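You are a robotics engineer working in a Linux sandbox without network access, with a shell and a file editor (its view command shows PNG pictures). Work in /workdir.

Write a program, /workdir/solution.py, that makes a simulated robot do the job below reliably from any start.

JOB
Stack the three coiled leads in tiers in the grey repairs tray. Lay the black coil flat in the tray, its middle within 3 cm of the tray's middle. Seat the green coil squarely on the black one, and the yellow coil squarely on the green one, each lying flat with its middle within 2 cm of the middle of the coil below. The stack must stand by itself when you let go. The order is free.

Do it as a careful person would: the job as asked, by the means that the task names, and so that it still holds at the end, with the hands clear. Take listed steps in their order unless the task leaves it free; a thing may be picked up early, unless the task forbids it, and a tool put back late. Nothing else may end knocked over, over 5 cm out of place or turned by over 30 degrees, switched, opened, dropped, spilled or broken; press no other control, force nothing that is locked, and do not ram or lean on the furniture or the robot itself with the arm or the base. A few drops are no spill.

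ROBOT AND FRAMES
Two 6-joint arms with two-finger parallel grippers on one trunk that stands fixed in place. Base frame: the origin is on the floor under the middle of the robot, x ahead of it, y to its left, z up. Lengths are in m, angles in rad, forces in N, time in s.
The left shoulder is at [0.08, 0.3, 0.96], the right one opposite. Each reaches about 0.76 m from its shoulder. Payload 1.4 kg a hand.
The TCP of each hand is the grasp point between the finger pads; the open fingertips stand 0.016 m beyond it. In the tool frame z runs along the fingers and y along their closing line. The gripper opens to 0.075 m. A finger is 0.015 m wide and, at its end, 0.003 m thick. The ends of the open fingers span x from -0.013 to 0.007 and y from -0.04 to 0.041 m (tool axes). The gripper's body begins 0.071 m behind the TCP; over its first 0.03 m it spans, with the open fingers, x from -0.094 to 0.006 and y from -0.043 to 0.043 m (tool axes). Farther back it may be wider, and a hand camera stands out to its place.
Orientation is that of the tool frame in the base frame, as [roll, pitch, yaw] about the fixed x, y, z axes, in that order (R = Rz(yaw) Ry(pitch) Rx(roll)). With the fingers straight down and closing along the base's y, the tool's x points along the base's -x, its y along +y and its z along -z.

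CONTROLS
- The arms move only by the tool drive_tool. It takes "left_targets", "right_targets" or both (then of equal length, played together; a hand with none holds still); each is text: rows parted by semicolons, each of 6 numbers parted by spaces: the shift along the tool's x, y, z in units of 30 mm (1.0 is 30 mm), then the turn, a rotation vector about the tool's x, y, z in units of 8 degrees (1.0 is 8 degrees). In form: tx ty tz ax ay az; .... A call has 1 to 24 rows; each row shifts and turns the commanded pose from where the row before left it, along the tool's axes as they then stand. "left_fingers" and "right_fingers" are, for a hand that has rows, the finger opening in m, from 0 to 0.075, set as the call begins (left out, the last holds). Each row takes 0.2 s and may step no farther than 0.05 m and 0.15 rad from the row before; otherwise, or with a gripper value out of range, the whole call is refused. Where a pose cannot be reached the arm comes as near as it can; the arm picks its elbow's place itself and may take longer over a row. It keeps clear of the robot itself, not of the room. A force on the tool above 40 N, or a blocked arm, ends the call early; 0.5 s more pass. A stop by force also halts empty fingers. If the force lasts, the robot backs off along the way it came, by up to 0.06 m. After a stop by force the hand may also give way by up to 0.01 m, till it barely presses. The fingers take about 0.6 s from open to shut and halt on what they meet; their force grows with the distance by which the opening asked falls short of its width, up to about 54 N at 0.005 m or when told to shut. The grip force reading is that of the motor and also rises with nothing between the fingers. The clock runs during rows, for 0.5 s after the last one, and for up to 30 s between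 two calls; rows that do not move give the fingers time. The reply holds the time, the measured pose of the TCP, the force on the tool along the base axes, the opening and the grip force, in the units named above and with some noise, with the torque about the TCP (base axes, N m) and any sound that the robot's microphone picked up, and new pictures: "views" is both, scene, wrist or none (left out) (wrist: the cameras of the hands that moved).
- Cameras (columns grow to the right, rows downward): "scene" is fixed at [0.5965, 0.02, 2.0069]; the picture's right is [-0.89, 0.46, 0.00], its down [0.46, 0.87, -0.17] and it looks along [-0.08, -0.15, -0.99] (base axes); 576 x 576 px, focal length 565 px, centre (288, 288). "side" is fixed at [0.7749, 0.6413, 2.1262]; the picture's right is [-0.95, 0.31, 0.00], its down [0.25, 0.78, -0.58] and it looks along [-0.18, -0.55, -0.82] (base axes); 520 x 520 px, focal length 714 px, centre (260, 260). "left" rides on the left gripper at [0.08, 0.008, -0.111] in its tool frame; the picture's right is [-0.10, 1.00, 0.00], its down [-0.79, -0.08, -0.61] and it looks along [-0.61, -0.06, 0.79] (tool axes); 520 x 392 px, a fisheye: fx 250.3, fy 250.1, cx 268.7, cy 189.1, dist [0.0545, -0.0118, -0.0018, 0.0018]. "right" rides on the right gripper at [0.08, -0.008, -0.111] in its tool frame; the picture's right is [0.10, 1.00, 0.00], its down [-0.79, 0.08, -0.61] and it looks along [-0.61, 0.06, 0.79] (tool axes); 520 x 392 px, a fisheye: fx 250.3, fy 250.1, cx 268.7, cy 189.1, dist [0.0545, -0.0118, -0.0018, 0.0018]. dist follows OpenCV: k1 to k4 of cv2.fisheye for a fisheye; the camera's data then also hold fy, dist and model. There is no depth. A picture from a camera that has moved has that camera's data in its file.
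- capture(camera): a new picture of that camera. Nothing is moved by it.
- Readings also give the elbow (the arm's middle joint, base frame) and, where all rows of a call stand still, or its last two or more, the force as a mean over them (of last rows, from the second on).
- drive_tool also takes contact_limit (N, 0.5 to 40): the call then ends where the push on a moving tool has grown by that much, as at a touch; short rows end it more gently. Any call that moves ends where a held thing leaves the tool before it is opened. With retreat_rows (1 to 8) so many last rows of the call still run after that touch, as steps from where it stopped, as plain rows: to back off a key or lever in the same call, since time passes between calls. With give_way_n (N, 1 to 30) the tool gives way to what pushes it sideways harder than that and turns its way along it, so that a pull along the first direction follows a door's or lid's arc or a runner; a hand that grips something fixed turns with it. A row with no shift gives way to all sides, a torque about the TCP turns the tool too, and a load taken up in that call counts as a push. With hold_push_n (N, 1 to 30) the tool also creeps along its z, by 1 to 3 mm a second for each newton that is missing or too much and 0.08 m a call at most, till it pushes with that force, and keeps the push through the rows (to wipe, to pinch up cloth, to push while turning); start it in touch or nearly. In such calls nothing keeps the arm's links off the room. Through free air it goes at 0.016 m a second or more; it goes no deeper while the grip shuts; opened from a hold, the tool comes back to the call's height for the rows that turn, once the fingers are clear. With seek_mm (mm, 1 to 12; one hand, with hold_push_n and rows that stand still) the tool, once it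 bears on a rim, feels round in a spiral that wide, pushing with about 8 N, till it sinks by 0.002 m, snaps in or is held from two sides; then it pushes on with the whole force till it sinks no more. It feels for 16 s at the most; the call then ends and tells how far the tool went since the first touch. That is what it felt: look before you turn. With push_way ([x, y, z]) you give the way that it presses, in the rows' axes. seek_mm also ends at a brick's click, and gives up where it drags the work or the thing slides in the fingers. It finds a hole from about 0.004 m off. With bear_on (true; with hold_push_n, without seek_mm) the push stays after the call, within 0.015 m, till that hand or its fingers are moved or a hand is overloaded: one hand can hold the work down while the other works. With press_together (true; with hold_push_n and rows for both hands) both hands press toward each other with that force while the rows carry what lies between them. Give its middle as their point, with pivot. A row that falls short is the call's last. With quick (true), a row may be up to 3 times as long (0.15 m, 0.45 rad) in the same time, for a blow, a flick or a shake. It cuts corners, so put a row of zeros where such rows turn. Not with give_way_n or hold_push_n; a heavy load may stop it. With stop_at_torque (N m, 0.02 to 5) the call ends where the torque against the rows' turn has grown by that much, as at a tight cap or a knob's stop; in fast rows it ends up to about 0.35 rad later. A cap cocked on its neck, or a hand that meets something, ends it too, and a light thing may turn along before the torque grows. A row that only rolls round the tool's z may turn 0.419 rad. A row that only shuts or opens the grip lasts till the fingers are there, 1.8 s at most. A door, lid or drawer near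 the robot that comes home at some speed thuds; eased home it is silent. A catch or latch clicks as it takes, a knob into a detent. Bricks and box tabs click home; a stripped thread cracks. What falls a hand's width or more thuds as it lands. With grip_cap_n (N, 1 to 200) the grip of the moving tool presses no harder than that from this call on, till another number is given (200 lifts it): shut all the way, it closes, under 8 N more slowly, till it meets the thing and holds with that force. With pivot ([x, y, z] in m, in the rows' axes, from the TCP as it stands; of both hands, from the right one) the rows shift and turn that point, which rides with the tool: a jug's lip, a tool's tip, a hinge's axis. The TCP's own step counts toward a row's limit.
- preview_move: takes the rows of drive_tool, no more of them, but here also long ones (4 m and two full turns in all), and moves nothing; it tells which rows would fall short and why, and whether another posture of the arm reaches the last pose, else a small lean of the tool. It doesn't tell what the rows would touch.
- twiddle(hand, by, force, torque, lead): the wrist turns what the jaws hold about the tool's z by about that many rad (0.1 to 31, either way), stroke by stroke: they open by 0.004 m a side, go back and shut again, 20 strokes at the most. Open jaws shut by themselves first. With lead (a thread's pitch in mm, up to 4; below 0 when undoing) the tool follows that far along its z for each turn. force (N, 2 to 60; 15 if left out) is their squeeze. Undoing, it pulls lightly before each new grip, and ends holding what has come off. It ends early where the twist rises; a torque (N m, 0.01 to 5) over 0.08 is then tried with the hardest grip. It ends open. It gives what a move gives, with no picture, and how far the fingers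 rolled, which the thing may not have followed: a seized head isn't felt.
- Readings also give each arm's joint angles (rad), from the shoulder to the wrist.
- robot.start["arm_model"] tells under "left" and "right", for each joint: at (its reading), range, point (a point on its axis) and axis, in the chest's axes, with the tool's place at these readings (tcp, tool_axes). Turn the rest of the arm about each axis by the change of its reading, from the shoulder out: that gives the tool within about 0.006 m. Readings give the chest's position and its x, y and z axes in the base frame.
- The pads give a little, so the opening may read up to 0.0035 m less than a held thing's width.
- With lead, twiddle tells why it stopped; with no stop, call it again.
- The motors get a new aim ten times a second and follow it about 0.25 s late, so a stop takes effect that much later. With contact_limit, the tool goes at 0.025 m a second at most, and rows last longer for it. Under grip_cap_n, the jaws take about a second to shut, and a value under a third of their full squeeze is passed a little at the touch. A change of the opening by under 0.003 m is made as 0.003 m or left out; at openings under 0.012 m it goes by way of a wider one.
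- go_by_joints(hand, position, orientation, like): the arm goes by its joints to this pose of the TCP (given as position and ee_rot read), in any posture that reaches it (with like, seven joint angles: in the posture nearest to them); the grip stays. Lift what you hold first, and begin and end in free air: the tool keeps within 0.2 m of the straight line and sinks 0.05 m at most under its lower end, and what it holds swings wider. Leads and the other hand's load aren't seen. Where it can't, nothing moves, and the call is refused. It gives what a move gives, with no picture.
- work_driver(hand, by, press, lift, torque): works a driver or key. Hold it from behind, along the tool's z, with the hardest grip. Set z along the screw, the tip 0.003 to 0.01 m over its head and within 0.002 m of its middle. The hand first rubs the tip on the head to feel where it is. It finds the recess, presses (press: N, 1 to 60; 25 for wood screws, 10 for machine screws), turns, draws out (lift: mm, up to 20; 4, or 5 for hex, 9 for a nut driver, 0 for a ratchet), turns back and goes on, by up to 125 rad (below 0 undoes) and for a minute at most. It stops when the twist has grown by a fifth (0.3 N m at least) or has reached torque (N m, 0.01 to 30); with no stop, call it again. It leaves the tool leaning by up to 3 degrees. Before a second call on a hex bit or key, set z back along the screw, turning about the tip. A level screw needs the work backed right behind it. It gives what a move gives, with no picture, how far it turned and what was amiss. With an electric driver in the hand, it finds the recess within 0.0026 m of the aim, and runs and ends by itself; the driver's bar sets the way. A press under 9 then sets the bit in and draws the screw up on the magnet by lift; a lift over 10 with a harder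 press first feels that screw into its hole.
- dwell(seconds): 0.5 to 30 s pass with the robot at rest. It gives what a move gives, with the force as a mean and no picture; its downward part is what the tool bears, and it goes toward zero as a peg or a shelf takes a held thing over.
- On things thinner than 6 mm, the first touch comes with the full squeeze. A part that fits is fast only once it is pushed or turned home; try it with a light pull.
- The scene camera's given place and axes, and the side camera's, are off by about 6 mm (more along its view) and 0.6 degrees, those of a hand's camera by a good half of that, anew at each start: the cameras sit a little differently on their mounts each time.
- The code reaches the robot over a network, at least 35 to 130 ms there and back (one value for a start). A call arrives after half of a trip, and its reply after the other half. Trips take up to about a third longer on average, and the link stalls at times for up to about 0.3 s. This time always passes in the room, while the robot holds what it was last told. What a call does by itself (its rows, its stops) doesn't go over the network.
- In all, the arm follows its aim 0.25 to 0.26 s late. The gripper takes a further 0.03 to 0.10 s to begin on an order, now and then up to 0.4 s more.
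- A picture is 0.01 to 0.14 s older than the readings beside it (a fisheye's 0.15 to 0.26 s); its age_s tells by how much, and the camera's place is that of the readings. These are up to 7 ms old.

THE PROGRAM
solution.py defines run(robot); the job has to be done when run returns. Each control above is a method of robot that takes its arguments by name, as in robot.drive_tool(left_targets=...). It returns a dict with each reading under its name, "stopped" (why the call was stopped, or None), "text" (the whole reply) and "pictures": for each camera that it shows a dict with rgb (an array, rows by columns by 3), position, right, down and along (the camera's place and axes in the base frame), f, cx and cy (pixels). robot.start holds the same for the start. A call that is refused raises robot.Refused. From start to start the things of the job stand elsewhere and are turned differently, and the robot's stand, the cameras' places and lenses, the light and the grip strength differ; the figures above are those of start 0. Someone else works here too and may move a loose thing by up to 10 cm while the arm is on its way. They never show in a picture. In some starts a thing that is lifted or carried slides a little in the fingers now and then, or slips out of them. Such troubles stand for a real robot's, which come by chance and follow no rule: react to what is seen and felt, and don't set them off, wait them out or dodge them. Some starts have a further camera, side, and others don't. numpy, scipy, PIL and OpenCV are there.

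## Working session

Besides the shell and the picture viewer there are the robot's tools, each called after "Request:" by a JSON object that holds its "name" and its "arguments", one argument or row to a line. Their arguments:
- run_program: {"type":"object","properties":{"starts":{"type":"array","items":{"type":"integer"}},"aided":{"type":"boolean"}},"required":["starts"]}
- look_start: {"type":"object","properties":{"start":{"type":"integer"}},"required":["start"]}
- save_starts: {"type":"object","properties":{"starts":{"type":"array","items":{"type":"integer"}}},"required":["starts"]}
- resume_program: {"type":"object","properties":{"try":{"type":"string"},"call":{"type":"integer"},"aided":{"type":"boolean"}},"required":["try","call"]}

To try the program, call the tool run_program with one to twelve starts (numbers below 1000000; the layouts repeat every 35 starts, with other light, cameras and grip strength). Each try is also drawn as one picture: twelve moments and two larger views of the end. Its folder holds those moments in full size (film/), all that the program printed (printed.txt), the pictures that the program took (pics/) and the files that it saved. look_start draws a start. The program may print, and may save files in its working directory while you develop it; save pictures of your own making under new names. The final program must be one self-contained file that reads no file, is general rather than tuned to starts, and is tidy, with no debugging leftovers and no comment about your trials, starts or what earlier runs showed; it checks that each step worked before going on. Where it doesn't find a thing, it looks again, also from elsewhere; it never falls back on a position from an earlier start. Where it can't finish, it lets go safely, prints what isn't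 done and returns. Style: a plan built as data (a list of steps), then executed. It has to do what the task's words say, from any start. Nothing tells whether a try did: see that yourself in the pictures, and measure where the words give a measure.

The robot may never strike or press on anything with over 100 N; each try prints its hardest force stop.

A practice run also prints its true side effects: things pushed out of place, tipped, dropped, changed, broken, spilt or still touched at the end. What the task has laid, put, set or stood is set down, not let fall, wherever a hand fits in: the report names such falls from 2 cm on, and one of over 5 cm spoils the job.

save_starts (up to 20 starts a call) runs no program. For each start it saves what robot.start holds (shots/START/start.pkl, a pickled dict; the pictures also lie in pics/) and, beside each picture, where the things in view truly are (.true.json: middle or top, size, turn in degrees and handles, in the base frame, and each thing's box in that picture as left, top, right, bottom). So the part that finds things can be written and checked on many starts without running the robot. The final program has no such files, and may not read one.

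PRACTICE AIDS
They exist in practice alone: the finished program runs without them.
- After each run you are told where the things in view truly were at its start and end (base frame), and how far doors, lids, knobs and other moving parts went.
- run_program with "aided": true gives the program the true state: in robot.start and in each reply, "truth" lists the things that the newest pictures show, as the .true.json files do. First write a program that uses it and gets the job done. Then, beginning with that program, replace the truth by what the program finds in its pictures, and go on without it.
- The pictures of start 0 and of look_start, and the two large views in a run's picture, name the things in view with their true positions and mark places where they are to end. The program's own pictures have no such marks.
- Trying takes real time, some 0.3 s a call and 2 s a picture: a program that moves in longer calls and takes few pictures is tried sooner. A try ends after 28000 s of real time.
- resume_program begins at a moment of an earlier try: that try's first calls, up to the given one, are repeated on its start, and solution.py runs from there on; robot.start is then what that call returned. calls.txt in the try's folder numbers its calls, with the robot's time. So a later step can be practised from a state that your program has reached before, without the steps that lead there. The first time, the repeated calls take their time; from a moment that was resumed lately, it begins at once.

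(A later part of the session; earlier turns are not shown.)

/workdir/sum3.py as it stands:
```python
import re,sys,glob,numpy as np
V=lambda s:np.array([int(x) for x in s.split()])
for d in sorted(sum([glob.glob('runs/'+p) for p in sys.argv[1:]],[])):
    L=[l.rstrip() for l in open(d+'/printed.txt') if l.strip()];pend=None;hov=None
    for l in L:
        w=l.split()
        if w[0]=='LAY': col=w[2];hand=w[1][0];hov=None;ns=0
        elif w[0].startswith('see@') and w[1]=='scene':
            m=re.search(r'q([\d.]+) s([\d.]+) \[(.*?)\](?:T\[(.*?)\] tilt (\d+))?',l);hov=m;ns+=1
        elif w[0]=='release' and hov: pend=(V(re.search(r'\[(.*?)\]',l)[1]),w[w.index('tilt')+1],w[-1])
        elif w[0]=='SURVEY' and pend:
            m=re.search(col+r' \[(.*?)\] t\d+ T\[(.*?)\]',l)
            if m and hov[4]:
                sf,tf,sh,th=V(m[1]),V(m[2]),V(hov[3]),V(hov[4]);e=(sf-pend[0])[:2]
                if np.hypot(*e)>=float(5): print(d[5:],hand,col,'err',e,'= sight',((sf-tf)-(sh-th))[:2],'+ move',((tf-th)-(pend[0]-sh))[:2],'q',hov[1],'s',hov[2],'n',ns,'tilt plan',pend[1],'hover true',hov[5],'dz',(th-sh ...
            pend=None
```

Request:
{"name": "run_program", "arguments": {
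  "starts": [28,8,1,6,7,10,11,13,14,16,20,21],
  "aided": true
}}

```text
start 28: the program ran to its end; ended at 99 s after 63 calls; force stops 0; side effects: none; picture: runs/017_start28/film.png
truly, at the start (base frame, m): coiled lead middle [0.592, 0.351, 0.915], turned -87.0 degrees; repairs tray top [0.52, 0.142, 0.904], turned -90.0 degrees; coiled lead middle [0.411, -0.136, 0.915], turned 149.0 degrees; coiled lead middle [0.679, -0.23, 0.915], turned -119.0 degrees; case lid middle [0.132, -0.617, 1.06], turned to 0.0 degrees (shut 0.0, open 88.0); offcut of cable middle [0.388, -0.503, 0.883]; microphone case middle [0.149, -0.696, 1.074], turned -168.0 degrees; repairs tray middle [0.52, 0.142, 0.925], turned -90.0 degrees; front case latch middle [0.054, -0.662, 1.174], turned to -0.0 degrees (shut 0.0, open 80.0); foil pack middle [0.21, -0.705, 0.715], turned -80.0 degrees; manual middle [0.566, -0.67, 0.904], turned -76.0 degrees; headphones middle [0.1, -0.866, 1.074], turned -22.0 degrees; remote control middle [0.576, -0.7, 0.915], turned -20.0 degrees
truly, at the end (base frame, m): coiled lead middle [0.525, 0.146, 0.919], turned -89.0 degrees; repairs tray top [0.524, 0.139, 0.904], turned -90.0 degrees; coiled lead middle [0.513, 0.145, 0.95], turned -169.0 degrees; coiled lead middle [0.514, 0.149, 0.98], turned -74.0 degrees; offcut of cable middle [0.388, -0.503, 0.883]; case lid middle [0.132, -0.617, 1.06], turned to 0.0 degrees (shut 0.0, open 88.0); repairs tray middle [0.524, 0.139, 0.925], turned -90.0 degrees; microphone case middle [0.149, -0.696, 1.074], turned -168.0 degrees; front case latch middle [0.054, -0.662, 1.174], turned to -0.0 degrees (shut 0.0, open 80.0)
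truly, parts that move: case lid turns from 0 (shut) to 88 (open) degrees: 0 at the start, 0 to 0 on the way, 0 at the end; front case latch turns from 0 (shut) to 80 (open) degrees: -0 at the start, -0 to -0 on the way, -0 at the end; channel four level knob turns from 0 (shut) to 270 (open) degrees: 110 at the start, 110 to 110 on the way, 110 at the end; channel four bass knob turns from 0 (shut) to 270 (open) degrees: 70 at the start, 70 to 70 on the way, 70 at the end; channel four treble knob turns from 0 (shut) to 270 (open) degrees: 135 at the start, 135 to 135 on the way, 135 at the end; channel four input slides from 0 (shut) to 0 (open) mm: -0 at the start, -0 to -0 on the way, -0 at the end; channel three level knob turns from 0 (shut) to 270 (open) degrees: 160 at the start, 160 to 160 on the way, 160 at the end; channel three bass knob turns from 0 (shut) to 270 (open) degrees: 110 at the start, 110 to 110 on the way, 110 at the end

start 8: the program ran to its end; ended at 195 s after 117 calls; force stops 0; side effects: none; picture: runs/017_start8/film.png
truly, at the start (base frame, m): coiled lead middle [0.673, 0.14, 0.915], turned -81.0 degrees; repairs tray top [0.673, -0.1, 0.904], turned -90.0 degrees; coiled lead middle [0.581, -0.429, 0.915], turned 63.0 degrees; coiled lead middle [0.798, -0.355, 0.915], turned 84.0 degrees; offcut of cable middle [0.388, -0.553, 0.883]; case lid middle [0.132, -0.667, 1.06], turned to 0.0 degrees (shut 0.0, open 88.0); microphone case middle [0.149, -0.746, 1.074], turned -168.0 degrees; manual middle [0.566, -0.72, 0.904], turned -76.0 degrees; foil pack middle [0.21, -0.755, 0.715], turned -80.0 degrees
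truly, at the end (base frame, m): coiled lead middle [0.662, -0.1, 0.919], turned 111.0 degrees; repairs tray top [0.674, -0.099, 0.904], turned -90.0 degrees; coiled lead middle [0.663, -0.108, 0.95], turned 61.0 degrees; coiled lead middle [0.655, -0.112, 0.98], turned 109.0 degrees; offcut of cable middle [0.388, -0.553, 0.883]; case lid middle [0.132, -0.667, 1.06], turned to 0.0 degrees (shut 0.0, open 88.0)
truly, parts that move: case lid turns from 0 (shut) to 88 (open) degrees: 0 at the start, 0 to 0 on the way, 0 at the end; channel four level knob turns from 0 (shut) to 270 (open) degrees: 110 at the start, 110 to 110 on the way, 110 at the end; channel four bass knob turns from 0 (shut) to 270 (open) degrees: 70 at the start, 70 to 70 on the way, 70 at the end; channel three level knob turns from 0 (shut) to 270 (open) degrees: 160 at the start, 160 to 160 on the way, 160 at the end; channel four treble knob turns from 0 (shut) to 270 (open) degrees: 135 at the start, 135 to 135 on the way, 135 at the end; channel three bass knob turns from 0 (shut) to 270 (open) degrees: 110 at the start, 110 to 110 on the way, 110 at the end; channel four input slides from 0 (shut) to 0 (open) mm: -0 at the start, -0 to -0 on the way, -0 at the end; channel three treble knob turns from 0 (shut) to 270 (open) degrees: 70 at the start, 70 to 70 on the way, 70 at the end

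start 1: the program ran to its end; ended at 119 s after 74 calls; force stops 0; side effects: none; picture: runs/017_start1/film.png
truly, at the start (base frame, m): coiled lead middle [0.466, 0.328, 0.915], turned -60.0 degrees; repairs tray top [0.57, -0.055, 0.904], turned -90.0 degrees; coiled lead middle [0.51, -0.304, 0.918], turned -90.0 degrees; coiled lead middle [0.768, -0.217, 0.915], turned 98.0 degrees; offcut of cable middle [0.438, -0.453, 0.883]; case lid middle [0.182, -0.567, 1.06], turned to 0.0 degrees (shut 0.0, open 88.0); repairs tray middle [0.57, -0.055, 0.925], turned -90.0 degrees; channel four level knob middle [0.653, 0.464, 0.944], turned to 110.0 degrees (shut 0.0, open 270.0); channel three level knob middle [0.653, 0.514, 0.944], turned to 160.0 degrees (shut 0.0, open 270.0); foil pack middle [0.26, -0.655, 0.715], turned -80.0 degrees; rear case latch middle [0.271, -0.576, 1.174], turned to -0.0 degrees (shut 0.0, open 80.0); channel two level knob middle [0.653, 0.564, 0.944], turned to 135.0 degrees (shut 0.0, open 270.0); channel one level knob middle [0.653, 0.614, 0.944], turned to 70.0 degrees (shut 0.0, open 270.0); microphone case middle [0.199, -0.646, 1.074], turned -168.0 degrees; channel four bass knob middle [0.696, 0.464, 0.944], turned to 70.0 degrees (shut 0.0, open 270.0); channel three bass knob middle [0.696, 0.514, 0.944], turned to 110.0 degrees (shut 0.0, open 270.0)
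truly, at the end (base frame, m): coiled lead middle [0.571, -0.057, 0.919], turned 0.0 degrees; repairs tray top [0.571, -0.055, 0.904], turned -90.0 degrees; coiled lead middle [0.573, -0.057, 0.95], turned 6.0 degrees; coiled lead middle [0.572, -0.06, 0.98], turned 127.0 degrees; offcut of cable middle [0.438, -0.452, 0.883]; case lid middle [0.182, -0.567, 1.06], turned to 0.0 degrees (shut 0.0, open 88.0); rear case latch middle [0.271, -0.576, 1.174], turned to -0.0 degrees (shut 0.0, open 80.0); microphone case middle [0.199, -0.646, 1.074], turned -168.0 degrees; front case latch middle [0.104, -0.612, 1.174], turned to -0.0 degrees (shut 0.0, open 80.0); repairs tray middle [0.571, -0.055, 0.925], turned -90.0 degrees; channel four level knob middle [0.653, 0.464, 0.944], turned to 110.0 degrees (shut 0.0, open 270.0); channel three level knob middle [0.653, 0.514, 0.944], turned to 160.0 degrees (shut 0.0, open 270.0)
truly, parts that move: case lid turns from 0 (shut) to 88 (open) degrees: 0 at the start, 0 to 0 on the way, 0 at the end; channel four level knob turns from 0 (shut) to 270 (open) degrees: 110 at the start, 110 to 110 on the way, 110 at the end; channel three level knob turns from 0 (shut) to 270 (open) degrees: 160 at the start, 160 to 160 on the way, 160 at the end; rear case latch turns from 0 (shut) to 80 (open) degrees: -0 at the start, -0 to -0 on the way, -0 at the end; channel two level knob turns from 0 (shut) to 270 (open) degrees: 135 at the start, 135 to 135 on the way, 135 at the end; channel one level knob turns from 0 (shut) to 270 (open) degrees: 70 at the start, 70 to 70 on the way, 70 at the end; channel four bass knob turns from 0 (shut) to 270 (open) degrees: 70 at the start, 70 to 70 on the way, 70 at the end; channel three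 bass knob turns from 0 (shut) to 270 (open) degrees: 110 at the start, 110 to 110 on the way, 110 at the end

start 6: the program ran to its end; ended at 154 s after 96 calls; force stops 0; side effects: none; picture: runs/017_start6/film.png
truly, at the start (base frame, m): coiled lead middle [0.477, 0.288, 0.915], turned -170.0 degrees; repairs tray top [0.52, -0.04, 0.904], turned -90.0 degrees; coiled lead middle [0.451, -0.374, 0.915], turned -82.0 degrees; coiled lead middle [0.751, -0.296, 0.915], turned 62.0 degrees; offcut of cable middle [0.388, -0.653, 0.883]; case lid middle [0.132, -0.767, 1.06], turned to 0.0 degrees (shut 0.0, open 88.0); channel four level knob middle [0.603, 0.479, 0.944], turned to 110.0 degrees (shut 0.0, open 270.0); channel three level knob middle [0.603, 0.529, 0.944], turned to 160.0 degrees (shut 0.0, open 270.0); channel four bass knob middle [0.646, 0.479, 0.944], turned to 70.0 degrees (shut 0.0, open 270.0); channel two level knob middle [0.603, 0.579, 0.944], turned to 135.0 degrees (shut 0.0, open 270.0); channel three bass knob middle [0.646, 0.529, 0.944], turned to 110.0 degrees (shut 0.0, open 270.0); repairs tray middle [0.52, -0.04, 0.925], turned -90.0 degrees; microphone case middle [0.149, -0.846, 1.074], turned -168.0 degrees; channel four treble knob middle [0.689, 0.479, 0.944], turned to 135.0 degrees (shut 0.0, open 270.0); boom forearm middle [0.199, 0.645, 1.275], turned to -0.0 degrees (shut -40.0, open 60.0); channel two bass knob middle [0.646, 0.579, 0.944], turned to 160.0 degrees (shut 0.0, open 270.0)
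truly, at the end (base frame, m): coiled lead middle [0.521, -0.043, 0.919], turned 124.0 degrees; repairs tray top [0.522, -0.04, 0.904], turned -90.0 degrees; coiled lead middle [0.521, -0.044, 0.95], turned -133.0 degrees; coiled lead middle [0.522, -0.044, 0.98], turned 77.0 degrees; repairs tray middle [0.522, -0.04, 0.925], turned -90.0 degrees; channel four level knob middle [0.603, 0.479, 0.944], turned to 110.0 degrees (shut 0.0, open 270.0); offcut of cable middle [0.388, -0.653, 0.883]; channel three level knob middle [0.603, 0.529, 0.944], turned to 160.0 degrees (shut 0.0, open 270.0); boom forearm middle [0.199, 0.645, 1.275], turned to -0.0 degrees (shut -40.0, open 60.0)
truly, parts that move: case lid turns from 0 (shut) to 88 (open) degrees: 0 at the start, 0 to 0 on the way, 0 at the end; channel four level knob turns from 0 (shut) to 270 (open) degrees: 110 at the start, 110 to 110 on the way, 110 at the end; channel three level knob turns from 0 (shut) to 270 (open) degrees: 160 at the start, 160 to 160 on the way, 160 at the end; channel four bass knob turns from 0 (shut) to 270 (open) degrees: 70 at the start, 70 to 70 on the way, 70 at the end; channel two level knob turns from 0 (shut) to 270 (open) degrees: 135 at the start, 135 to 135 on the way, 135 at the end; channel three bass knob turns from 0 (shut) to 270 (open) degrees: 110 at the start, 110 to 110 on the way, 110 at the end; channel four treble knob turns from 0 (shut) to 270 (open) degrees: 135 at the start, 135 to 135 on the way, 135 at the end; boom forearm turns from -40 (shut) to 60 (open) degrees: -0 at the start, -0 to -0 on the way, -0 at the end

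start 7: the program ran to its end; ended at 117 s after 74 calls; force stops 0; side effects: none; picture: runs/017_start7/film.png
truly, at the start (base frame, m): coiled lead middle [0.514, 0.307, 0.915], turned -65.0 degrees; repairs tray top [0.52, -0.017, 0.904], turned -90.0 degrees; coiled lead middle [0.486, -0.32, 0.915], turned 153.0 degrees; coiled lead middle [0.751, -0.326, 0.915], turned -120.0 degrees; offcut of cable middle [0.388, -0.553, 0.883]; case lid middle [0.132, -0.667, 1.06], turned to 0.0 degrees (shut 0.0, open 88.0); rear case latch middle [0.221, -0.676, 1.174], turned to -0.0 degrees (shut 0.0, open 80.0); microphone case middle [0.149, -0.746, 1.074], turned -168.0 degrees; channel four level knob middle [0.603, 0.502, 0.944], turned to 110.0 degrees (shut 0.0, open 270.0); channel three level knob middle [0.603, 0.552, 0.944], turned to 160.0 degrees (shut 0.0, open 270.0); repairs tray middle [0.52, -0.017, 0.925], turned -90.0 degrees; channel four bass knob middle [0.646, 0.502, 0.944], turned to 70.0 degrees (shut 0.0, open 270.0); channel three bass knob middle [0.646, 0.552, 0.944], turned to 110.0 degrees (shut 0.0, open 270.0); channel two level knob middle [0.603, 0.602, 0.944], turned to 135.0 degrees (shut 0.0, open 270.0); manual middle [0.566, -0.72, 0.904], turned -76.0 degrees; foil pack middle [0.21, -0.755, 0.715], turned -80.0 degrees
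truly, at the end (base frame, m): coiled lead middle [0.523, -0.017, 0.919], turned -16.0 degrees; repairs tray top [0.526, -0.017, 0.904], turned -90.0 degrees; coiled lead middle [0.524, -0.021, 0.949], turned 114.0 degrees; coiled lead middle [0.524, -0.025, 0.98], turned -105.0 degrees; offcut of cable middle [0.388, -0.553, 0.883]; case lid middle [0.132, -0.667, 1.06], turned to 0.0 degrees (shut 0.0, open 88.0); rear case latch middle [0.221, -0.676, 1.174], turned to -0.0 degrees (shut 0.0, open 80.0); repairs tray middle [0.526, -0.017, 0.925], turned -90.0 degrees; channel four level knob middle [0.603, 0.502, 0.944], turned to 110.0 degrees (shut 0.0, open 270.0); channel three level knob middle [0.603, 0.552, 0.944], turned to 160.0 degrees (shut 0.0, open 270.0)
truly, parts that move: case lid turns from 0 (shut) to 88 (open) degrees: 0 at the start, 0 to 0 on the way, 0 at the end; rear case latch turns from 0 (shut) to 80 (open) degrees: -0 at the start, -0 to -0 on the way, -0 at the end; channel four level knob turns from 0 (shut) to 270 (open) degrees: 110 at the start, 110 to 110 on the way, 110 at the end; channel three level knob turns from 0 (shut) to 270 (open) degrees: 160 at the start, 160 to 160 on the way, 160 at the end; channel four bass knob turns from 0 (shut) to 270 (open) degrees: 70 at the start, 70 to 70 on the way, 70 at the end; channel three bass knob turns from 0 (shut) to 270 (open) degrees: 110 at the start, 110 to 110 on the way, 110 at the end; channel two level knob turns from 0 (shut) to 270 (open) degrees: 135 at the start, 135 to 135 on the way, 135 at the end; channel four treble knob turns from 0 (shut) to 270 (open) degrees: 135 at the start, 135 to 135 on the way, 135 at the end

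start 10: the program ran to its end; ended at 227 s after 139 calls; force stops 0; side effects: repair tray was pushed out of place; picture: runs/017_start10/film.png
truly, at the start (base frame, m): coiled lead middle [0.515, 0.331, 0.915], turned 81.0 degrees; repairs tray top [0.52, 0.091, 0.904], turned -90.0 degrees; coiled lead middle [0.434, -0.165, 0.915], turned 23.0 degrees; coiled lead middle [0.732, -0.053, 0.915], turned 107.0 degrees; case lid middle [0.132, -0.567, 1.06], turned to 0.0 degrees (shut 0.0, open 88.0); offcut of cable middle [0.388, -0.453, 0.883]; foil pack middle [0.21, -0.655, 0.715], turned -80.0 degrees; channel four level knob middle [0.603, 0.61, 0.944], turned to 110.0 degrees (shut 0.0, open 270.0); manual middle [0.566, -0.62, 0.904], turned -76.0 degrees; channel three level knob middle [0.603, 0.66, 0.944], turned to 160.0 degrees (shut 0.0, open 270.0); remote control middle [0.576, -0.65, 0.915], turned -20.0 degrees; channel four bass knob middle [0.646, 0.61, 0.944], turned to 70.0 degrees (shut 0.0, open 270.0); channel two level knob middle [0.603, 0.71, 0.944], turned to 135.0 degrees (shut 0.0, open 270.0); channel three bass knob middle [0.646, 0.66, 0.944], turned to 110.0 degrees (shut 0.0, open 270.0)
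truly, at the end (base frame, m): coiled lead middle [0.5, -0.056, 0.919], turned 66.0 degrees; repairs tray top [0.497, -0.056, 0.904], turned -100.0 degrees; coiled lead middle [0.501, -0.057, 0.95], turned 67.0 degrees; coiled lead middle [0.499, -0.06, 0.98], turned 85.0 degrees; offcut of cable middle [0.388, -0.453, 0.883]; case lid middle [0.132, -0.567, 1.06], turned to 0.0 degrees (shut 0.0, open 88.0); repairs tray middle [0.497, -0.056, 0.925], turned -100.0 degrees; microphone case middle [0.149, -0.646, 1.074], turned -168.0 degrees
truly, parts that move: case lid turns from 0 (shut) to 88 (open) degrees: 0 at the start, 0 to 0 on the way, 0 at the end; channel four level knob turns from 0 (shut) to 270 (open) degrees: 110 at the start, 110 to 110 on the way, 110 at the end; channel three level knob turns from 0 (shut) to 270 (open) degrees: 160 at the start, 160 to 160 on the way, 160 at the end; channel four bass knob turns from 0 (shut) to 270 (open) degrees: 70 at the start, 70 to 70 on the way, 70 at the end; channel two level knob turns from 0 (shut) to 270 (open) degrees: 135 at the start, 135 to 135 on the way, 135 at the end; channel three bass knob turns from 0 (shut) to 270 (open) degrees: 110 at the start, 110 to 110 on the way, 110 at the end; channel four treble knob turns from 0 (shut) to 270 (open) degrees: 135 at the start, 135 to 135 on the way, 135 at the end; channel four input slides from 0 (shut) to 0 (open) mm: -0 at the start, -0 to -0 on the way, -0 at the end

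start 11: the program ran to its end; ended at 109 s after 61 calls; force stops 0; side effects: none; picture: runs/017_start11/film.png
truly, at the start (base frame, m): coiled lead middle [0.395, 0.197, 0.915], turned -178.0 degrees; repairs tray top [0.52, -0.095, 0.904], turned -90.0 degrees; coiled lead middle [0.457, -0.339, 0.918], turned -91.0 degrees; coiled lead middle [0.8, -0.286, 0.915], turned -138.0 degrees; case lid middle [0.132, -0.567, 1.06], turned to 0.0 degrees (shut 0.0, open 88.0); rear case latch middle [0.221, -0.576, 1.174], turned to -0.0 degrees (shut 0.0, open 80.0); offcut of cable middle [0.389, -0.446, 0.887]; microphone case middle [0.149, -0.646, 1.074], turned -168.0 degrees; front case latch middle [0.054, -0.612, 1.174], turned to -0.0 degrees (shut 0.0, open 80.0); channel four level knob middle [0.603, 0.424, 0.944], turned to 110.0 degrees (shut 0.0, open 270.0); channel three level knob middle [0.603, 0.474, 0.944], turned to 160.0 degrees (shut 0.0, open 270.0); foil pack middle [0.21, -0.655, 0.715], turned -80.0 degrees; channel four bass knob middle [0.646, 0.424, 0.944], turned to 70.0 degrees (shut 0.0, open 270.0); channel two level knob middle [0.603, 0.524, 0.944], turned to 135.0 degrees (shut 0.0, open 270.0); manual middle [0.566, -0.62, 0.904], turned -76.0 degrees; channel three bass knob middle [0.646, 0.474, 0.944], turned to 110.0 degrees (shut 0.0, open 270.0)
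truly, at the end (base frame, m): coiled lead middle [0.519, -0.096, 0.919], turned -105.0 degrees; repairs tray top [0.521, -0.095, 0.904], turned -90.0 degrees; coiled lead middle [0.519, -0.096, 0.95], turned -137.0 degrees; coiled lead middle [0.515, -0.097, 0.98], turned -137.0 degrees; offcut of cable middle [0.386, -0.447, 0.883]; case lid middle [0.132, -0.567, 1.06], turned to 0.0 degrees (shut 0.0, open 88.0); rear case latch middle [0.221, -0.576, 1.174], turned to -0.0 degrees (shut 0.0, open 80.0); repairs tray middle [0.521, -0.095, 0.925], turned -90.0 degrees; microphone case middle [0.149, -0.646, 1.074], turned -168.0 degrees; channel four level knob middle [0.603, 0.424, 0.944], turned to 110.0 degrees (shut 0.0, open 270.0); front case latch middle [0.054, -0.612, 1.174], turned to -0.0 degrees (shut 0.0, open 80.0); channel three level knob middle [0.603, 0.474, 0.944], turned to 160.0 degrees (shut 0.0, open 270.0); channel four bass knob middle [0.646, 0.424, 0.944], turned to 70.0 degrees (shut 0.0, open 270.0); channel two level knob middle [0.603, 0.524, 0.944], turned to 135.0 degrees (shut 0.0, open 270.0); channel three bass knob middle [0.646, 0.474, 0.944], turned to 110.0 degrees (shut 0.0, open 270.0)
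truly, parts that move: case lid turns from 0 (shut) to 88 (open) degrees: 0 at the start, 0 to 0 on the way, 0 at the end; rear case latch turns from 0 (shut) to 80 (open) degrees: -0 at the start, -0 to -0 on the way, -0 at the end; front case latch turns from 0 (shut) to 80 (open) degrees: -0 at the start, -0 to -0 on the way, -0 at the end; channel four level knob turns from 0 (shut) to 270 (open) degrees: 110 at the start, 110 to 110 on the way, 110 at the end; channel three level knob turns from 0 (shut) to 270 (open) degrees: 160 at the start, 160 to 160 on the way, 160 at the end; channel four bass knob turns from 0 (shut) to 270 (open) degrees: 70 at the start, 70 to 70 on the way, 70 at the end; channel two level knob turns from 0 (shut) to 270 (open) degrees: 135 at the start, 135 to 135 on the way, 135 at the end; channel three bass knob turns from 0 (shut) to 270 (open) degrees: 110 at the start, 110 to 110 on the way, 110 at the end

start 13: the program ran to its end; ended at 149 s after 87 calls; force stops 0; side effects: none; picture: runs/017_start13/film.png
truly, at the start (base frame, m): coiled lead middle [0.527, 0.205, 0.915], turned -82.0 degrees; repairs tray top [0.52, -0.122, 0.904], turned -90.0 degrees; coiled lead middle [0.46, -0.371, 0.918], turned -90.0 degrees; coiled lead middle [0.786, -0.389, 0.915], turned 20.0 degrees; case lid middle [0.132, -0.567, 1.06], turned to 0.0 degrees (shut 0.0, open 88.0); rear case latch middle [0.221, -0.576, 1.174], turned to -0.0 degrees (shut 0.0, open 80.0); offcut of cable middle [0.387, -0.453, 0.883]; microphone case middle [0.149, -0.646, 1.074], turned -168.0 degrees; channel four level knob middle [0.603, 0.397, 0.944], turned to 110.0 degrees (shut 0.0, open 270.0); channel three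 level knob middle [0.603, 0.447, 0.944], turned to 160.0 degrees (shut 0.0, open 270.0); channel four bass knob middle [0.646, 0.397, 0.944], turned to 70.0 degrees (shut 0.0, open 270.0); channel two level knob middle [0.603, 0.497, 0.944], turned to 135.0 degrees (shut 0.0, open 270.0); foil pack middle [0.21, -0.655, 0.715], turned -80.0 degrees; channel three bass knob middle [0.646, 0.447, 0.944], turned to 110.0 degrees (shut 0.0, open 270.0); manual middle [0.566, -0.62, 0.904], turned -76.0 degrees; channel one level knob middle [0.603, 0.547, 0.944], turned to 70.0 degrees (shut 0.0, open 270.0)
truly, at the end (base frame, m): coiled lead middle [0.516, -0.124, 0.919], turned 165.0 degrees; repairs tray top [0.521, -0.122, 0.904], turned -90.0 degrees; coiled lead middle [0.517, -0.127, 0.95], turned -47.0 degrees; coiled lead middle [0.515, -0.13, 0.98], turned 88.0 degrees; offcut of cable middle [0.386, -0.455, 0.882]; case lid middle [0.132, -0.567, 1.06], turned to 0.0 degrees (shut 0.0, open 88.0); rear case latch middle [0.221, -0.576, 1.174], turned to -0.0 degrees (shut 0.0, open 80.0); repairs tray middle [0.521, -0.122, 0.925], turned -90.0 degrees; microphone case middle [0.149, -0.646, 1.074], turned -168.0 degrees; channel four level knob middle [0.603, 0.397, 0.944], turned to 110.0 degrees (shut 0.0, open 270.0); channel three level knob middle [0.603, 0.447, 0.944], turned to 160.0 degrees (shut 0.0, open 270.0); channel two level knob middle [0.603, 0.497, 0.944], turned to 135.0 degrees (shut 0.0, open 270.0); channel four bass knob middle [0.646, 0.397, 0.944], turned to 70.0 degrees (shut 0.0, open 270.0); channel three bass knob middle [0.646, 0.447, 0.944], turned to 110.0 degrees (shut 0.0, open 270.0)
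truly, parts that move: case lid turns from 0 (shut) to 88 (open) degrees: 0 at the start, 0 to 0 on the way, 0 at the end; rear case latch turns from 0 (shut) to 80 (open) degrees: -0 at the start, -0 to -0 on the way, -0 at the end; channel four level knob turns from 0 (shut) to 270 (open) degrees: 110 at the start, 110 to 110 on the way, 110 at the end; channel three level knob turns from 0 (shut) to 270 (open) degrees: 160 at the start, 160 to 160 on the way, 160 at the end; channel four bass knob turns from 0 (shut) to 270 (open) degrees: 70 at the start, 70 to 70 on the way, 70 at the end; channel two level knob turns from 0 (shut) to 270 (open) degrees: 135 at the start, 135 to 135 on the way, 135 at the end; channel three bass knob turns from 0 (shut) to 270 (open) degrees: 110 at the start, 110 to 110 on the way, 110 at the end; channel one level knob turns from 0 (shut) to 270 (open) degrees: 70 at the start, 70 to 70 on the way, 70 at the end

start 14: the program ran to its end; ended at 140 s after 81 calls; force stops 0; side effects: none; picture: runs/017_start14/film.png
truly, at the start (base frame, m): coiled lead middle [0.506, 0.296, 0.915], turned -136.0 degrees; repairs tray top [0.508, -0.05, 0.904], turned -90.0 degrees; coiled lead middle [0.446, -0.321, 0.915], turned -82.0 degrees; coiled lead middle [0.686, -0.392, 0.915], turned 74.0 degrees; offcut of cable middle [0.438, -0.503, 0.883]; case lid middle [0.182, -0.617, 1.06], turned to 0.0 degrees (shut 0.0, open 88.0); channel four level knob middle [0.591, 0.469, 0.944], turned to 110.0 degrees (shut 0.0, open 270.0); channel three level knob middle [0.591, 0.519, 0.944], turned to 160.0 degrees (shut 0.0, open 270.0); foil pack middle [0.26, -0.705, 0.715], turned -80.0 degrees; channel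 four bass knob middle [0.634, 0.469, 0.944], turned to 70.0 degrees (shut 0.0, open 270.0); repairs tray middle [0.508, -0.05, 0.925], turned -90.0 degrees; microphone case middle [0.199, -0.696, 1.074], turned -168.0 degrees; channel two level knob middle [0.591, 0.569, 0.944], turned to 135.0 degrees (shut 0.0, open 270.0); channel three bass knob middle [0.634, 0.519, 0.944], turned to 110.0 degrees (shut 0.0, open 270.0); channel four treble knob middle [0.677, 0.469, 0.944], turned to 135.0 degrees (shut 0.0, open 270.0); small mixer middle [0.653, 0.544, 0.917], turned -90.0 degrees
truly, at the end (base frame, m): coiled lead middle [0.506, -0.054, 0.919], turned 159.0 degrees; repairs tray top [0.508, -0.05, 0.904], turned -90.0 degrees; coiled lead middle [0.506, -0.057, 0.95], turned 62.0 degrees; coiled lead middle [0.502, -0.058, 0.98], turned 108.0 degrees; offcut of cable middle [0.438, -0.503, 0.883]; case lid middle [0.182, -0.617, 1.06], turned to 0.0 degrees (shut 0.0, open 88.0); repairs tray middle [0.508, -0.05, 0.925], turned -90.0 degrees; channel four level knob middle [0.591, 0.469, 0.944], turned to 110.0 degrees (shut 0.0, open 270.0); channel three level knob middle [0.591, 0.519, 0.944], turned to 160.0 degrees (shut 0.0, open 270.0); channel four bass knob middle [0.634, 0.469, 0.944], turned to 70.0 degrees (shut 0.0, open 270.0); microphone case middle [0.199, -0.696, 1.074], turned -168.0 degrees; channel two level knob middle [0.591, 0.569, 0.944], turned to 135.0 degrees (shut 0.0, open 270.0)
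truly, parts that move: case lid turns from 0 (shut) to 88 (open) degrees: 0 at the start, 0 to 0 on the way, 0 at the end; channel four level knob turns from 0 (shut) to 270 (open) degrees: 110 at the start, 110 to 110 on the way, 110 at the end; channel three level knob turns from 0 (shut) to 270 (open) degrees: 160 at the start, 160 to 160 on the way, 160 at the end; channel four bass knob turns from 0 (shut) to 270 (open) degrees: 70 at the start, 70 to 70 on the way, 70 at the end; channel two level knob turns from 0 (shut) to 270 (open) degrees: 135 at the start, 135 to 135 on the way, 135 at the end; channel three bass knob turns from 0 (shut) to 270 (open) degrees: 110 at the start, 110 to 110 on the way, 110 at the end; channel four treble knob turns from 0 (shut) to 270 (open) degrees: 135 at the start, 135 to 135 on the way, 135 at the end; channel four input slides from 0 (shut) to 0 (open) mm: -0 at the start, -0 to -0 on the way, -0 at the end

start 16: the program ran to its end; ended at 228 s after 138 calls; force stops 0; side effects: none; picture: runs/017_start16/film.png
truly, at the start (base frame, m): coiled lead middle [0.46, 0.23, 0.915], turned -29.0 degrees; repairs tray top [0.494, -0.1, 0.904], turned -90.0 degrees; coiled lead middle [0.447, -0.337, 0.915], turned -103.0 degrees; coiled lead middle [0.747, -0.409, 0.915], turned -160.0 degrees; offcut of cable middle [0.438, -0.553, 0.883]; channel four level knob middle [0.577, 0.419, 0.944], turned to 110.0 degrees (shut 0.0, open 270.0); channel three level knob middle [0.577, 0.469, 0.944], turned to 160.0 degrees (shut 0.0, open 270.0); channel four bass knob middle [0.62, 0.419, 0.944], turned to 70.0 degrees (shut 0.0, open 270.0); repairs tray middle [0.494, -0.1, 0.925], turned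 -90.0 degrees; channel two level knob middle [0.577, 0.519, 0.944], turned to 135.0 degrees (shut 0.0, open 270.0); case lid middle [0.182, -0.667, 1.06], turned to 0.0 degrees (shut 0.0, open 88.0); channel three bass knob middle [0.62, 0.469, 0.944], turned to 110.0 degrees (shut 0.0, open 270.0); channel four treble knob middle [0.663, 0.419, 0.944], turned to 135.0 degrees (shut 0.0, open 270.0); small mixer middle [0.639, 0.494, 0.917], turned -90.0 degrees; channel one level knob middle [0.577, 0.569, 0.944], turned to 70.0 degrees (shut 0.0, open 270.0); channel two bass knob middle [0.62, 0.519, 0.944], turned to 160.0 degrees (shut 0.0, open 270.0)
truly, at the end (base frame, m): coiled lead middle [0.494, -0.104, 0.919], turned -176.0 degrees; repairs tray top [0.495, -0.101, 0.904], turned -90.0 degrees; coiled lead middle [0.493, -0.107, 0.95], turned 156.0 degrees; coiled lead middle [0.489, -0.111, 0.98], turned 169.0 degrees; repairs tray middle [0.495, -0.101, 0.925], turned -90.0 degrees; offcut of cable middle [0.438, -0.553, 0.883]; channel four level knob middle [0.577, 0.419, 0.944], turned to 110.0 degrees (shut 0.0, open 270.0); channel three level knob middle [0.577, 0.469, 0.944], turned to 160.0 degrees (shut 0.0, open 270.0); case lid middle [0.182, -0.667, 1.06], turned to 0.0 degrees (shut 0.0, open 88.0); channel four bass knob middle [0.62, 0.419, 0.944], turned to 70.0 degrees (shut 0.0, open 270.0); channel two level knob middle [0.577, 0.519, 0.944], turned to 135.0 degrees (shut 0.0, open 270.0); channel three bass knob middle [0.62, 0.469, 0.944], turned to 110.0 degrees (shut 0.0, open 270.0); rear case latch middle [0.271, -0.676, 1.174], turned to -0.0 degrees (shut 0.0, open 80.0); channel one level knob middle [0.577, 0.569, 0.944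], turned to 70.0 degrees (shut 0.0, open 270.0); channel four treble knob middle [0.663, 0.419, 0.944], turned to 135.0 degrees (shut 0.0, open 270.0); channel two bass knob middle [0.62, 0.519, 0.944], turned to 160.0 degrees (shut 0.0, open 270.0)
truly, parts that move: channel four level knob turns from 0 (shut) to 270 (open) degrees: 110 at the start, 110 to 110 on the way, 110 at the end; channel three level knob turns from 0 (shut) to 270 (open) degrees: 160 at the start, 160 to 160 on the way, 160 at the end; channel four bass knob turns from 0 (shut) to 270 (open) degrees: 70 at the start, 70 to 70 on the way, 70 at the end; channel two level knob turns from 0 (shut) to 270 (open) degrees: 135 at the start, 135 to 135 on the way, 135 at the end; case lid turns from 0 (shut) to 88 (open) degrees: 0 at the start, 0 to 0 on the way, 0 at the end; channel three bass knob turns from 0 (shut) to 270 (open) degrees: 110 at the start, 110 to 110 on the way, 110 at the end; channel four treble knob turns from 0 (shut) to 270 (open) degrees: 135 at the start, 135 to 135 on the way, 135 at the end; channel one level knob turns from 0 (shut) to 270 (open) degrees: 70 at the start, 70 to 70 on the way, 70 at the end

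start 20: the program ran to its end; ended at 167 s after 101 calls; force stops 0; side effects: none; picture: runs/017_start20/film.png
truly, at the start (base frame, m): coiled lead middle [0.462, 0.27, 0.915], turned -69.0 degrees; repairs tray top [0.57, -0.084, 0.904], turned -90.0 degrees; coiled lead middle [0.481, -0.361, 0.915], turned -130.0 degrees; coiled lead middle [0.78, -0.313, 0.915], turned 73.0 degrees; offcut of cable middle [0.438, -0.603, 0.883]; repairs tray middle [0.57, -0.084, 0.925], turned -90.0 degrees; channel four level knob middle [0.653, 0.435, 0.944], turned to 110.0 degrees (shut 0.0, open 270.0); channel three level knob middle [0.653, 0.485, 0.944], turned to 160.0 degrees (shut 0.0, open 270.0); channel four bass knob middle [0.696, 0.435, 0.944], turned to 70.0 degrees (shut 0.0, open 270.0); channel two level knob middle [0.653, 0.535, 0.944], turned to 135.0 degrees (shut 0.0, open 270.0); channel three bass knob middle [0.696, 0.485, 0.944], turned to 110.0 degrees (shut 0.0, open 270.0)
truly, at the end (base frame, m): coiled lead middle [0.57, -0.083, 0.919], turned -6.0 degrees; repairs tray top [0.571, -0.085, 0.904], turned -90.0 degrees; coiled lead middle [0.57, -0.084, 0.949], turned 164.0 degrees; coiled lead middle [0.568, -0.083, 0.98], turned 89.0 degrees; offcut of cable middle [0.438, -0.603, 0.883]; repairs tray middle [0.571, -0.085, 0.925], turned -90.0 degrees; case lid middle [0.182, -0.717, 1.06], turned to 0.0 degrees (shut 0.0, open 88.0); channel four level knob middle [0.653, 0.435, 0.944], turned to 110.0 degrees (shut 0.0, open 270.0)
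truly, parts that move: channel four level knob turns from 0 (shut) to 270 (open) degrees: 110 at the start, 110 to 110 on the way, 110 at the end; channel three level knob turns from 0 (shut) to 270 (open) degrees: 160 at the start, 160 to 160 on the way, 160 at the end; channel four bass knob turns from 0 (shut) to 270 (open) degrees: 70 at the start, 70 to 70 on the way, 70 at the end; channel two level knob turns from 0 (shut) to 270 (open) degrees: 135 at the start, 135 to 135 on the way, 135 at the end; channel three bass knob turns from 0 (shut) to 270 (open) degrees: 110 at the start, 110 to 110 on the way, 110 at the end; case lid turns from 0 (shut) to 88 (open) degrees: 0 at the start, 0 to 0 on the way, 0 at the end; channel four treble knob turns from 0 (shut) to 270 (open) degrees: 135 at the start, 135 to 135 on the way, 135 at the end; channel three treble knob turns from 0 (shut) to 270 (open) degrees: 70 at the start, 70 to 70 on the way, 70 at the end

start 21: the program ran to its end; ended at 117 s after 67 calls; force stops 0; side effects: none; picture: runs/017_start21/film.png
truly, at the start (base frame, m): coiled lead middle [0.544, 0.302, 0.915], turned 115.0 degrees; repairs tray top [0.57, 0.03, 0.904], turned -90.0 degrees; coiled lead middle [0.434, -0.193, 0.915], turned 107.0 degrees; coiled lead middle [0.776, -0.28, 0.915], turned 114.0 degrees; offcut of cable middle [0.438, -0.553, 0.883]; case lid middle [0.182, -0.667, 1.06], turned to 0.0 degrees (shut 0.0, open 88.0); repairs tray middle [0.57, 0.03, 0.925], turned -90.0 degrees; foil pack middle [0.26, -0.755, 0.715], turned -80.0 degrees; rear case latch middle [0.271, -0.676, 1.174], turned to -0.0 degrees (shut 0.0, open 80.0); channel four level knob middle [0.653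, 0.548, 0.944], turned to 110.0 degrees (shut 0.0, open 270.0); microphone case middle [0.199, -0.746, 1.074], turned -168.0 degrees
truly, at the end (base frame, m): coiled lead middle [0.567, 0.029, 0.919], turned 112.0 degrees; repairs tray top [0.571, 0.029, 0.904], turned -90.0 degrees; coiled lead middle [0.565, 0.029, 0.95], turned 112.0 degrees; coiled lead middle [0.566, 0.031, 0.98], turned -166.0 degrees; offcut of cable middle [0.438, -0.553, 0.883]; case lid middle [0.182, -0.667, 1.06], turned to 0.0 degrees (shut 0.0, open 88.0); rear case latch middle [0.271, -0.676, 1.174], turned to -0.0 degrees (shut 0.0, open 80.0); repairs tray middle [0.571, 0.029, 0.925], turned -90.0 degrees
truly, parts that move: case lid turns from 0 (shut) to 88 (open) degrees: 0 at the start, 0 to 0 on the way, 0 at the end; rear case latch turns from 0 (shut) to 80 (open) degrees: -0 at the start, -0 to -0 on the way, -0 at the end; channel four level knob turns from 0 (shut) to 270 (open) degrees: 110 at the start, 110 to 110 on the way, 110 at the end; channel four bass knob turns from 0 (shut) to 270 (open) degrees: 70 at the start, 70 to 70 on the way, 70 at the end; channel three level knob turns from 0 (shut) to 270 (open) degrees: 160 at the start, 160 to 160 on the way, 160 at the end; channel four treble knob turns from 0 (shut) to 270 (open) degrees: 135 at the start, 135 to 135 on the way, 135 at the end; channel three bass knob turns from 0 (shut) to 270 (open) degrees: 110 at the start, 110 to 110 on the way, 110 at the end; channel two level knob turns from 0 (shut) to 270 (open) degrees: 135 at the start, 135 to 135 on the way, 135 at the end
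```

```bash
cd /workdir; python sum.py '017*'; python sum3.py '017*'
```

```text
017_start1 [0, 1, 4] Tlb t0/h3 Trg t0/h2 Dry Try t0/h2 74 clock 118.5
017_start10 [3, 1, 3] Tlb SLIP BACK x Tlb SLIP BACK x Tlb CHG BACK t0/h6 x Tlb t0/h12 Trg t0/h2 Dry Try x Dry Try t0/h1 139 clock 226.9
017_start11 [1, 2, 3] Tlb t0/h6 Trg t0/h-5 Dry Try t0/h-2 61 clock 109.3
017_start13 [9, 1, 6] Tlb via t0/h-4 Trb t0/h-6 Trg t0/h-1 Dry Try t0/h-3 87 clock 149.1
017_start14 [3, 3, 4] Tlb t0/h3 Trg t0/h5 Try SLIP BACK x Dry Try t0/h-1 81 clock 139.7
017_start16 [4, 5, 4] Tlb BACK t0/h-8 x Tlb x Tlb t0/h5 Trg SLIP BACK x Trg SLIP BACK x Trg t0/h-2 Dry Try SLIP BACK x Try t0/h-3 138 clock 228.1
017_start20 [4, 2, 1] Tlb SLIP BACK x Tlb CHG x Tlb t0/h2 Trg t0/h-1 Dry Try SLIP BACK x Try t0/h0 101 clock 167.3
017_start21 [2, 3, 1] Tlb t0/h3 Tlg t0/h-4 Dry Try t0/h1 67 clock 117.0
017_start28 [4, 11, 6] Tlb t0/h4 Tlg t0/h-14 Try t0/h8 63 clock 98.7
017_start6 [2, 1, 2] Tlb x Tlb t0/h4 Trg x Trg t0/h9 Dry Try t0/h-6 96 clock 154.0
017_start7 [1, 2, 4] Tlb t0/h2 Trg t0/h4 Dry Try t0/h0 74 clock 117.0
017_start8 [13, 8, 8] Tlb CHG x Dlb Tlb via t0/h1 Trb t0/h3 Trg t2/h2 Dry Try t0/h4 117 clock 195.2
017_start10 l black err [  1 -15] = sight [ 2 -1] + move [ -1 -14] q 0.95 s 0.63 n 1 tilt plan 0 hover true 17 dz -6 h 6
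017_start13 r black err [-7 -3] = sight [-3 -2] + move [-4 -1] q 0.85 s 0.55 n 2 tilt plan 0 hover true 1 dz 7 h -6
017_start13 r yellow err [ 2 -6] = sight [ 3 -5] + move [-1 -1] q 0.87 s 0.63 n 2 tilt plan 0 hover true 2 dz 2 h -3
017_start16 l black err [ 18 -10] = sight [ 2 -1] + move [16 -9] q 0.84 s 0.63 n 3 tilt plan 0 hover true 10 dz 1 h -8
017_start16 r green err [-4 -3] = sight [ 1 -1] + move [-5 -2] q 0.97 s 0.63 n 2 tilt plan 0 hover true 1 dz 5 h -2
017_start28 l green err [-11   0] = sight [18 23] + move [-29 -23] q 0.00 s 0.22 n 2 tilt plan 0 hover true 3 dz 17 h -14
017_start28 r yellow err [1 6] = sight [-2  4] + move [3 2] q 0.93 s 0.57 n 2 tilt plan 0 hover true 7 dz -3 h 8
017_start7 l black err [ 5 -1] = sight [1 0] + move [ 4 -1] q 0.92 s 0.68 n 2 tilt plan 0 hover true 2 dz -3 h 2
017_start8 r green err [ 2 -7] = sight [ 2 -2] + move [ 0 -5] q 0.91 s 0.67 n 3 tilt plan 2 hover true 4 dz -6 h 2
017_start8 r yellow err [-7 -4] = sight [ 0 -2] + move [-7 -2] q 0.92 s 0.65 n 1 tilt plan 0 hover true 3 dz -4 h 4
```

```bash
cd /workdir; grep -v '^$' runs/017_start10/printed.txt | cut -c1-250 | head -75
```

```text
SURVEY call 5 t8 tray [518 97] T[520 91 925] tilt 0 | black [513 336 915] t0 T[515 331 915] tilt 0 | green [432 -157 915] t0 T[434 -165 915] tilt 0 | yellow [730 -47 915] t0 T[732 -53 915] tilt 0
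 TAKE left black angle 76 pitch 26 reach 0.435
    see@7 wrist black d [9 0 21] [-1. -5.  0.] q1.00 s0.85 
     go [456 361 968] err [0 0 0] F [-4.5, -1.1, -2.1] w 0.042 
    see@9 wrist black d [2 -2 3] [-1. -4.  0.] q1.02 s0.88 
     go [456 361 923] err [1 0 1] F [0.4, 2.0, 2.3] w 0.042 
   take -> True w 0.0212 err [-1 -2 -1] read z 936 F [-0.3, -0.1, 2.1]
 LAY left black tray
      !! call 13 ['stopped in row 4 (left hand): the held thing left the tool; the commanded pose is now the measured one']
     go [456 358 1012] err [3 0 -35] F [0.3, 1.0, 1.1] w 0.0 FALSE
   PUT BACK w 0.0
   lay -> False
SURVEY call 16 t25 tray [518 97] T[520 91 925] tilt 0 | green [432 -157 915] t0 T[434 -165 915] tilt 0 | yellow [730 -47 915] t0 T[732 -53 915] tilt 0 | black [513 338 915] t0 T[514 333 915] tilt 0
 TAKE left black angle -25 pitch 35 reach 0.444
    see@18 wrist black d [-2 8 2] [ 1. -3. -0.] q0.89 s0.90 
     go [539 389 968] err [1 1 -1] F [0.9, 0.1, -1.1] w 0.042 
    see@20 wrist black d [0 1 -2] [ 2. -4.  0.] q0.88 s0.93 
     go [539 389 923] err [0 0 2] F [4.7, 1.6, 1.1] w 0.042 
   take -> True w 0.0177 err [0 0 2] read z 944 F [0.3, -1.2, 0.0]
 LAY left black tray
      !! call 24 ['stopped in row 6 (left hand): the held thing left the tool; the commanded pose is now the measured one']
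   PUT BACK w 0.0
   lay -> False
SURVEY call 27 t44 tray [518 97] T[520 91 925] tilt 0 | green [432 -157 915] t0 T[434 -165 915] tilt 0 | yellow [730 -47 915] t0 T[732 -53 915] tilt 0 | black [532 355 915] t0 T[533 350 915] tilt 0
 TAKE left black angle 29 pitch 35 reach 0.463
    see@29 wrist black d [2 -3 2] [ 1. -6.  0.] q0.96 s0.92 
     go [501 405 923] err [0 0 0] F [-2.8, 0.3, 0.9] w 0.042 
   take -> True w 0.0151 err [1 -1 0] read z 942 F [-3.0, -0.6, 1.3]
 LAY left black tray
     go [506 152 998] err [7 8 10] F [6.3, -2.4, 2.0] w 0.0148 
    see@35 wrist black d [0 6 -25] [18. -2.  0.] q0.98 s0.78 
    see@36 scene black d [5 24 0] [-0. -0.  3.] q0.95 s0.63 [533 136 975]T[536 130 969] tilt 17
   CHANGED T[536 130 969] tilt 17
   PUT BACK w 0.0148
     go [518 184 1048] err [-5 -3 -6] F [-5.7, 1.4, -6.1] w 0.0148 
     go [503 402 935] err [4 2 8] F [1.0, 1.9, 3.9] w 0.0142 
     go [503 402 920] err [3 3 17] F [-2.0, -0.1, 8.9] w 0.0142 
   release [532 355 915] tilt 0 reach 0.456 offset [-3 21 -19] high 6
     go [502 403 958] err [0 0 0] F [0.1, -0.1, -2.0] w 0.0354 
   lay -> False
SURVEY call 45 t76 tray [494 -50] T[497 -56 925] tilt 0 | yellow [730 -47 915] t0 T[732 -53 915] tilt 0 | black [533 340 915] t0 T[534 335 915] tilt 0 | green [416 -233 915] t0 T[419 -242 915] tilt 0
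 TAKE left black angle 29 pitch 35 reach 0.456
    see@47 wrist black d [7 20 3] [-1. -6. -0.] q0.98 s0.90 
     go [497 386 968] err [0 -1 1] F [-4.9, -1.1, -1.1] w 0.0423 
    see@49 wrist black d [0 1 3] [-0. -6.  0.] q0.98 s0.92 
     go [497 386 923] err [0 1 1] F [1.1, -0.6, 2.0] w 0.0423 
   take -> True w 0.0151 err [1 0 1] read z 940 F [-2.0, 0.0, 2.1]
 LAY left black tray
    see@55 wrist black d [-2 2 5] [ 2. -6. -0.] q0.94 s0.72 
    see@56 scene black d [9 24 0] [ 0. -0.  3.] q0.91 s0.58 [500 -23 988]T[503 -29 975] tilt 4
     go [499 4 994] err [2 -1 8] F [-6.8, 6.1, -5.3] w 0.0148 
    see@58 wrist black d [2 0 -5] [ 3. -6.  0.] q0.98 s0.72 
    see@59 scene black d [1 2 0] [ 0. -0.  2.] q0.92 s0.67 [499 -47 995]T[502 -54 982] tilt 3
     go [497 4 1000] err [-2 1 -4] F [-3.1, 3.4, -5.2] w 0.0148 
    see@61 wrist black d [0 0 0] [ 3. -6. -0.] q0.99 s0.72 
    see@62 scene black d [0 0 0] [ 0. -0.  2.] q0.91 s0.65 [492 -47 988]T[495 -54 976] tilt 3
     go [499 3 940] err [1 0 3] F [0.6, 0.5, -0.6] w 0.0148 
     go [499 3 925] err [0 0 15] F [4.3, -3.7, 5.3] w 0.0148 
   release [494 -50 919] tilt 0 reach 0.553 offset [1 26 -16] high 12
     go [498 3 978] err [0 0 7] F [-5.7, 6.2, -3.5] w 0.0348 
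   lay -> True
SURVEY call 68 t107 tray [494 -50] T[497 -56 925] tilt 0 | yellow [730 -47 915] t0 T[732 -53 915] tilt 0 | green [416 -234 915] t0 T[419 -242 915] tilt 0 | black [498 -49 919] t0 T[500 -56 919] tilt 0
 TAKE right green angle -155 pitch 26 reach 0.342
    see@70 wrist green d [0 -11 -3] [-1.  2. -0.] q0.95 s0.93 
     go [393 -286 968] err [0 1 -3] F [1.2, 1.5, 1.1] w 0.042 
    see@72 wrist green d [-1 -1 -2] [-1.  2. -0.] q0.96 s0.92 
     go [393 -286 923] err [0 1 2] F [0.3, 1.1, 1.7] w 0.042 
   take -> True w 0.0159 err [1 0 2] read z 923 F [-1.7, 0.6, 1.7]
 LAY right green black
    see@78 wrist green d [3 -2 -2] [ 1. -2.  0.] q0.98 s0.75 
    see@79 scene green d [-2 -5 0] [ 0.  0. -0.] q0.96 s0.37 [495 -56 994]T[497 -64 996] tilt 4
     go [499 -102 1002] err [0 -1 -3] F [-6.2, -3.8, -5.2] w 0.0154 
    see@81 wrist green d [0 0 0] [ 1. -2.  0.] q0.98 s0.75 
    see@82 scene green d [-1 0 0] [ 0.  0. -0.] q0.96 s0.40 [498 -50 987]T[501 -58 989] tilt 3
     go [499 -102 973] err [2 -1 -2] F [11.3, 5.7, 1.2] w 0.0154 
```

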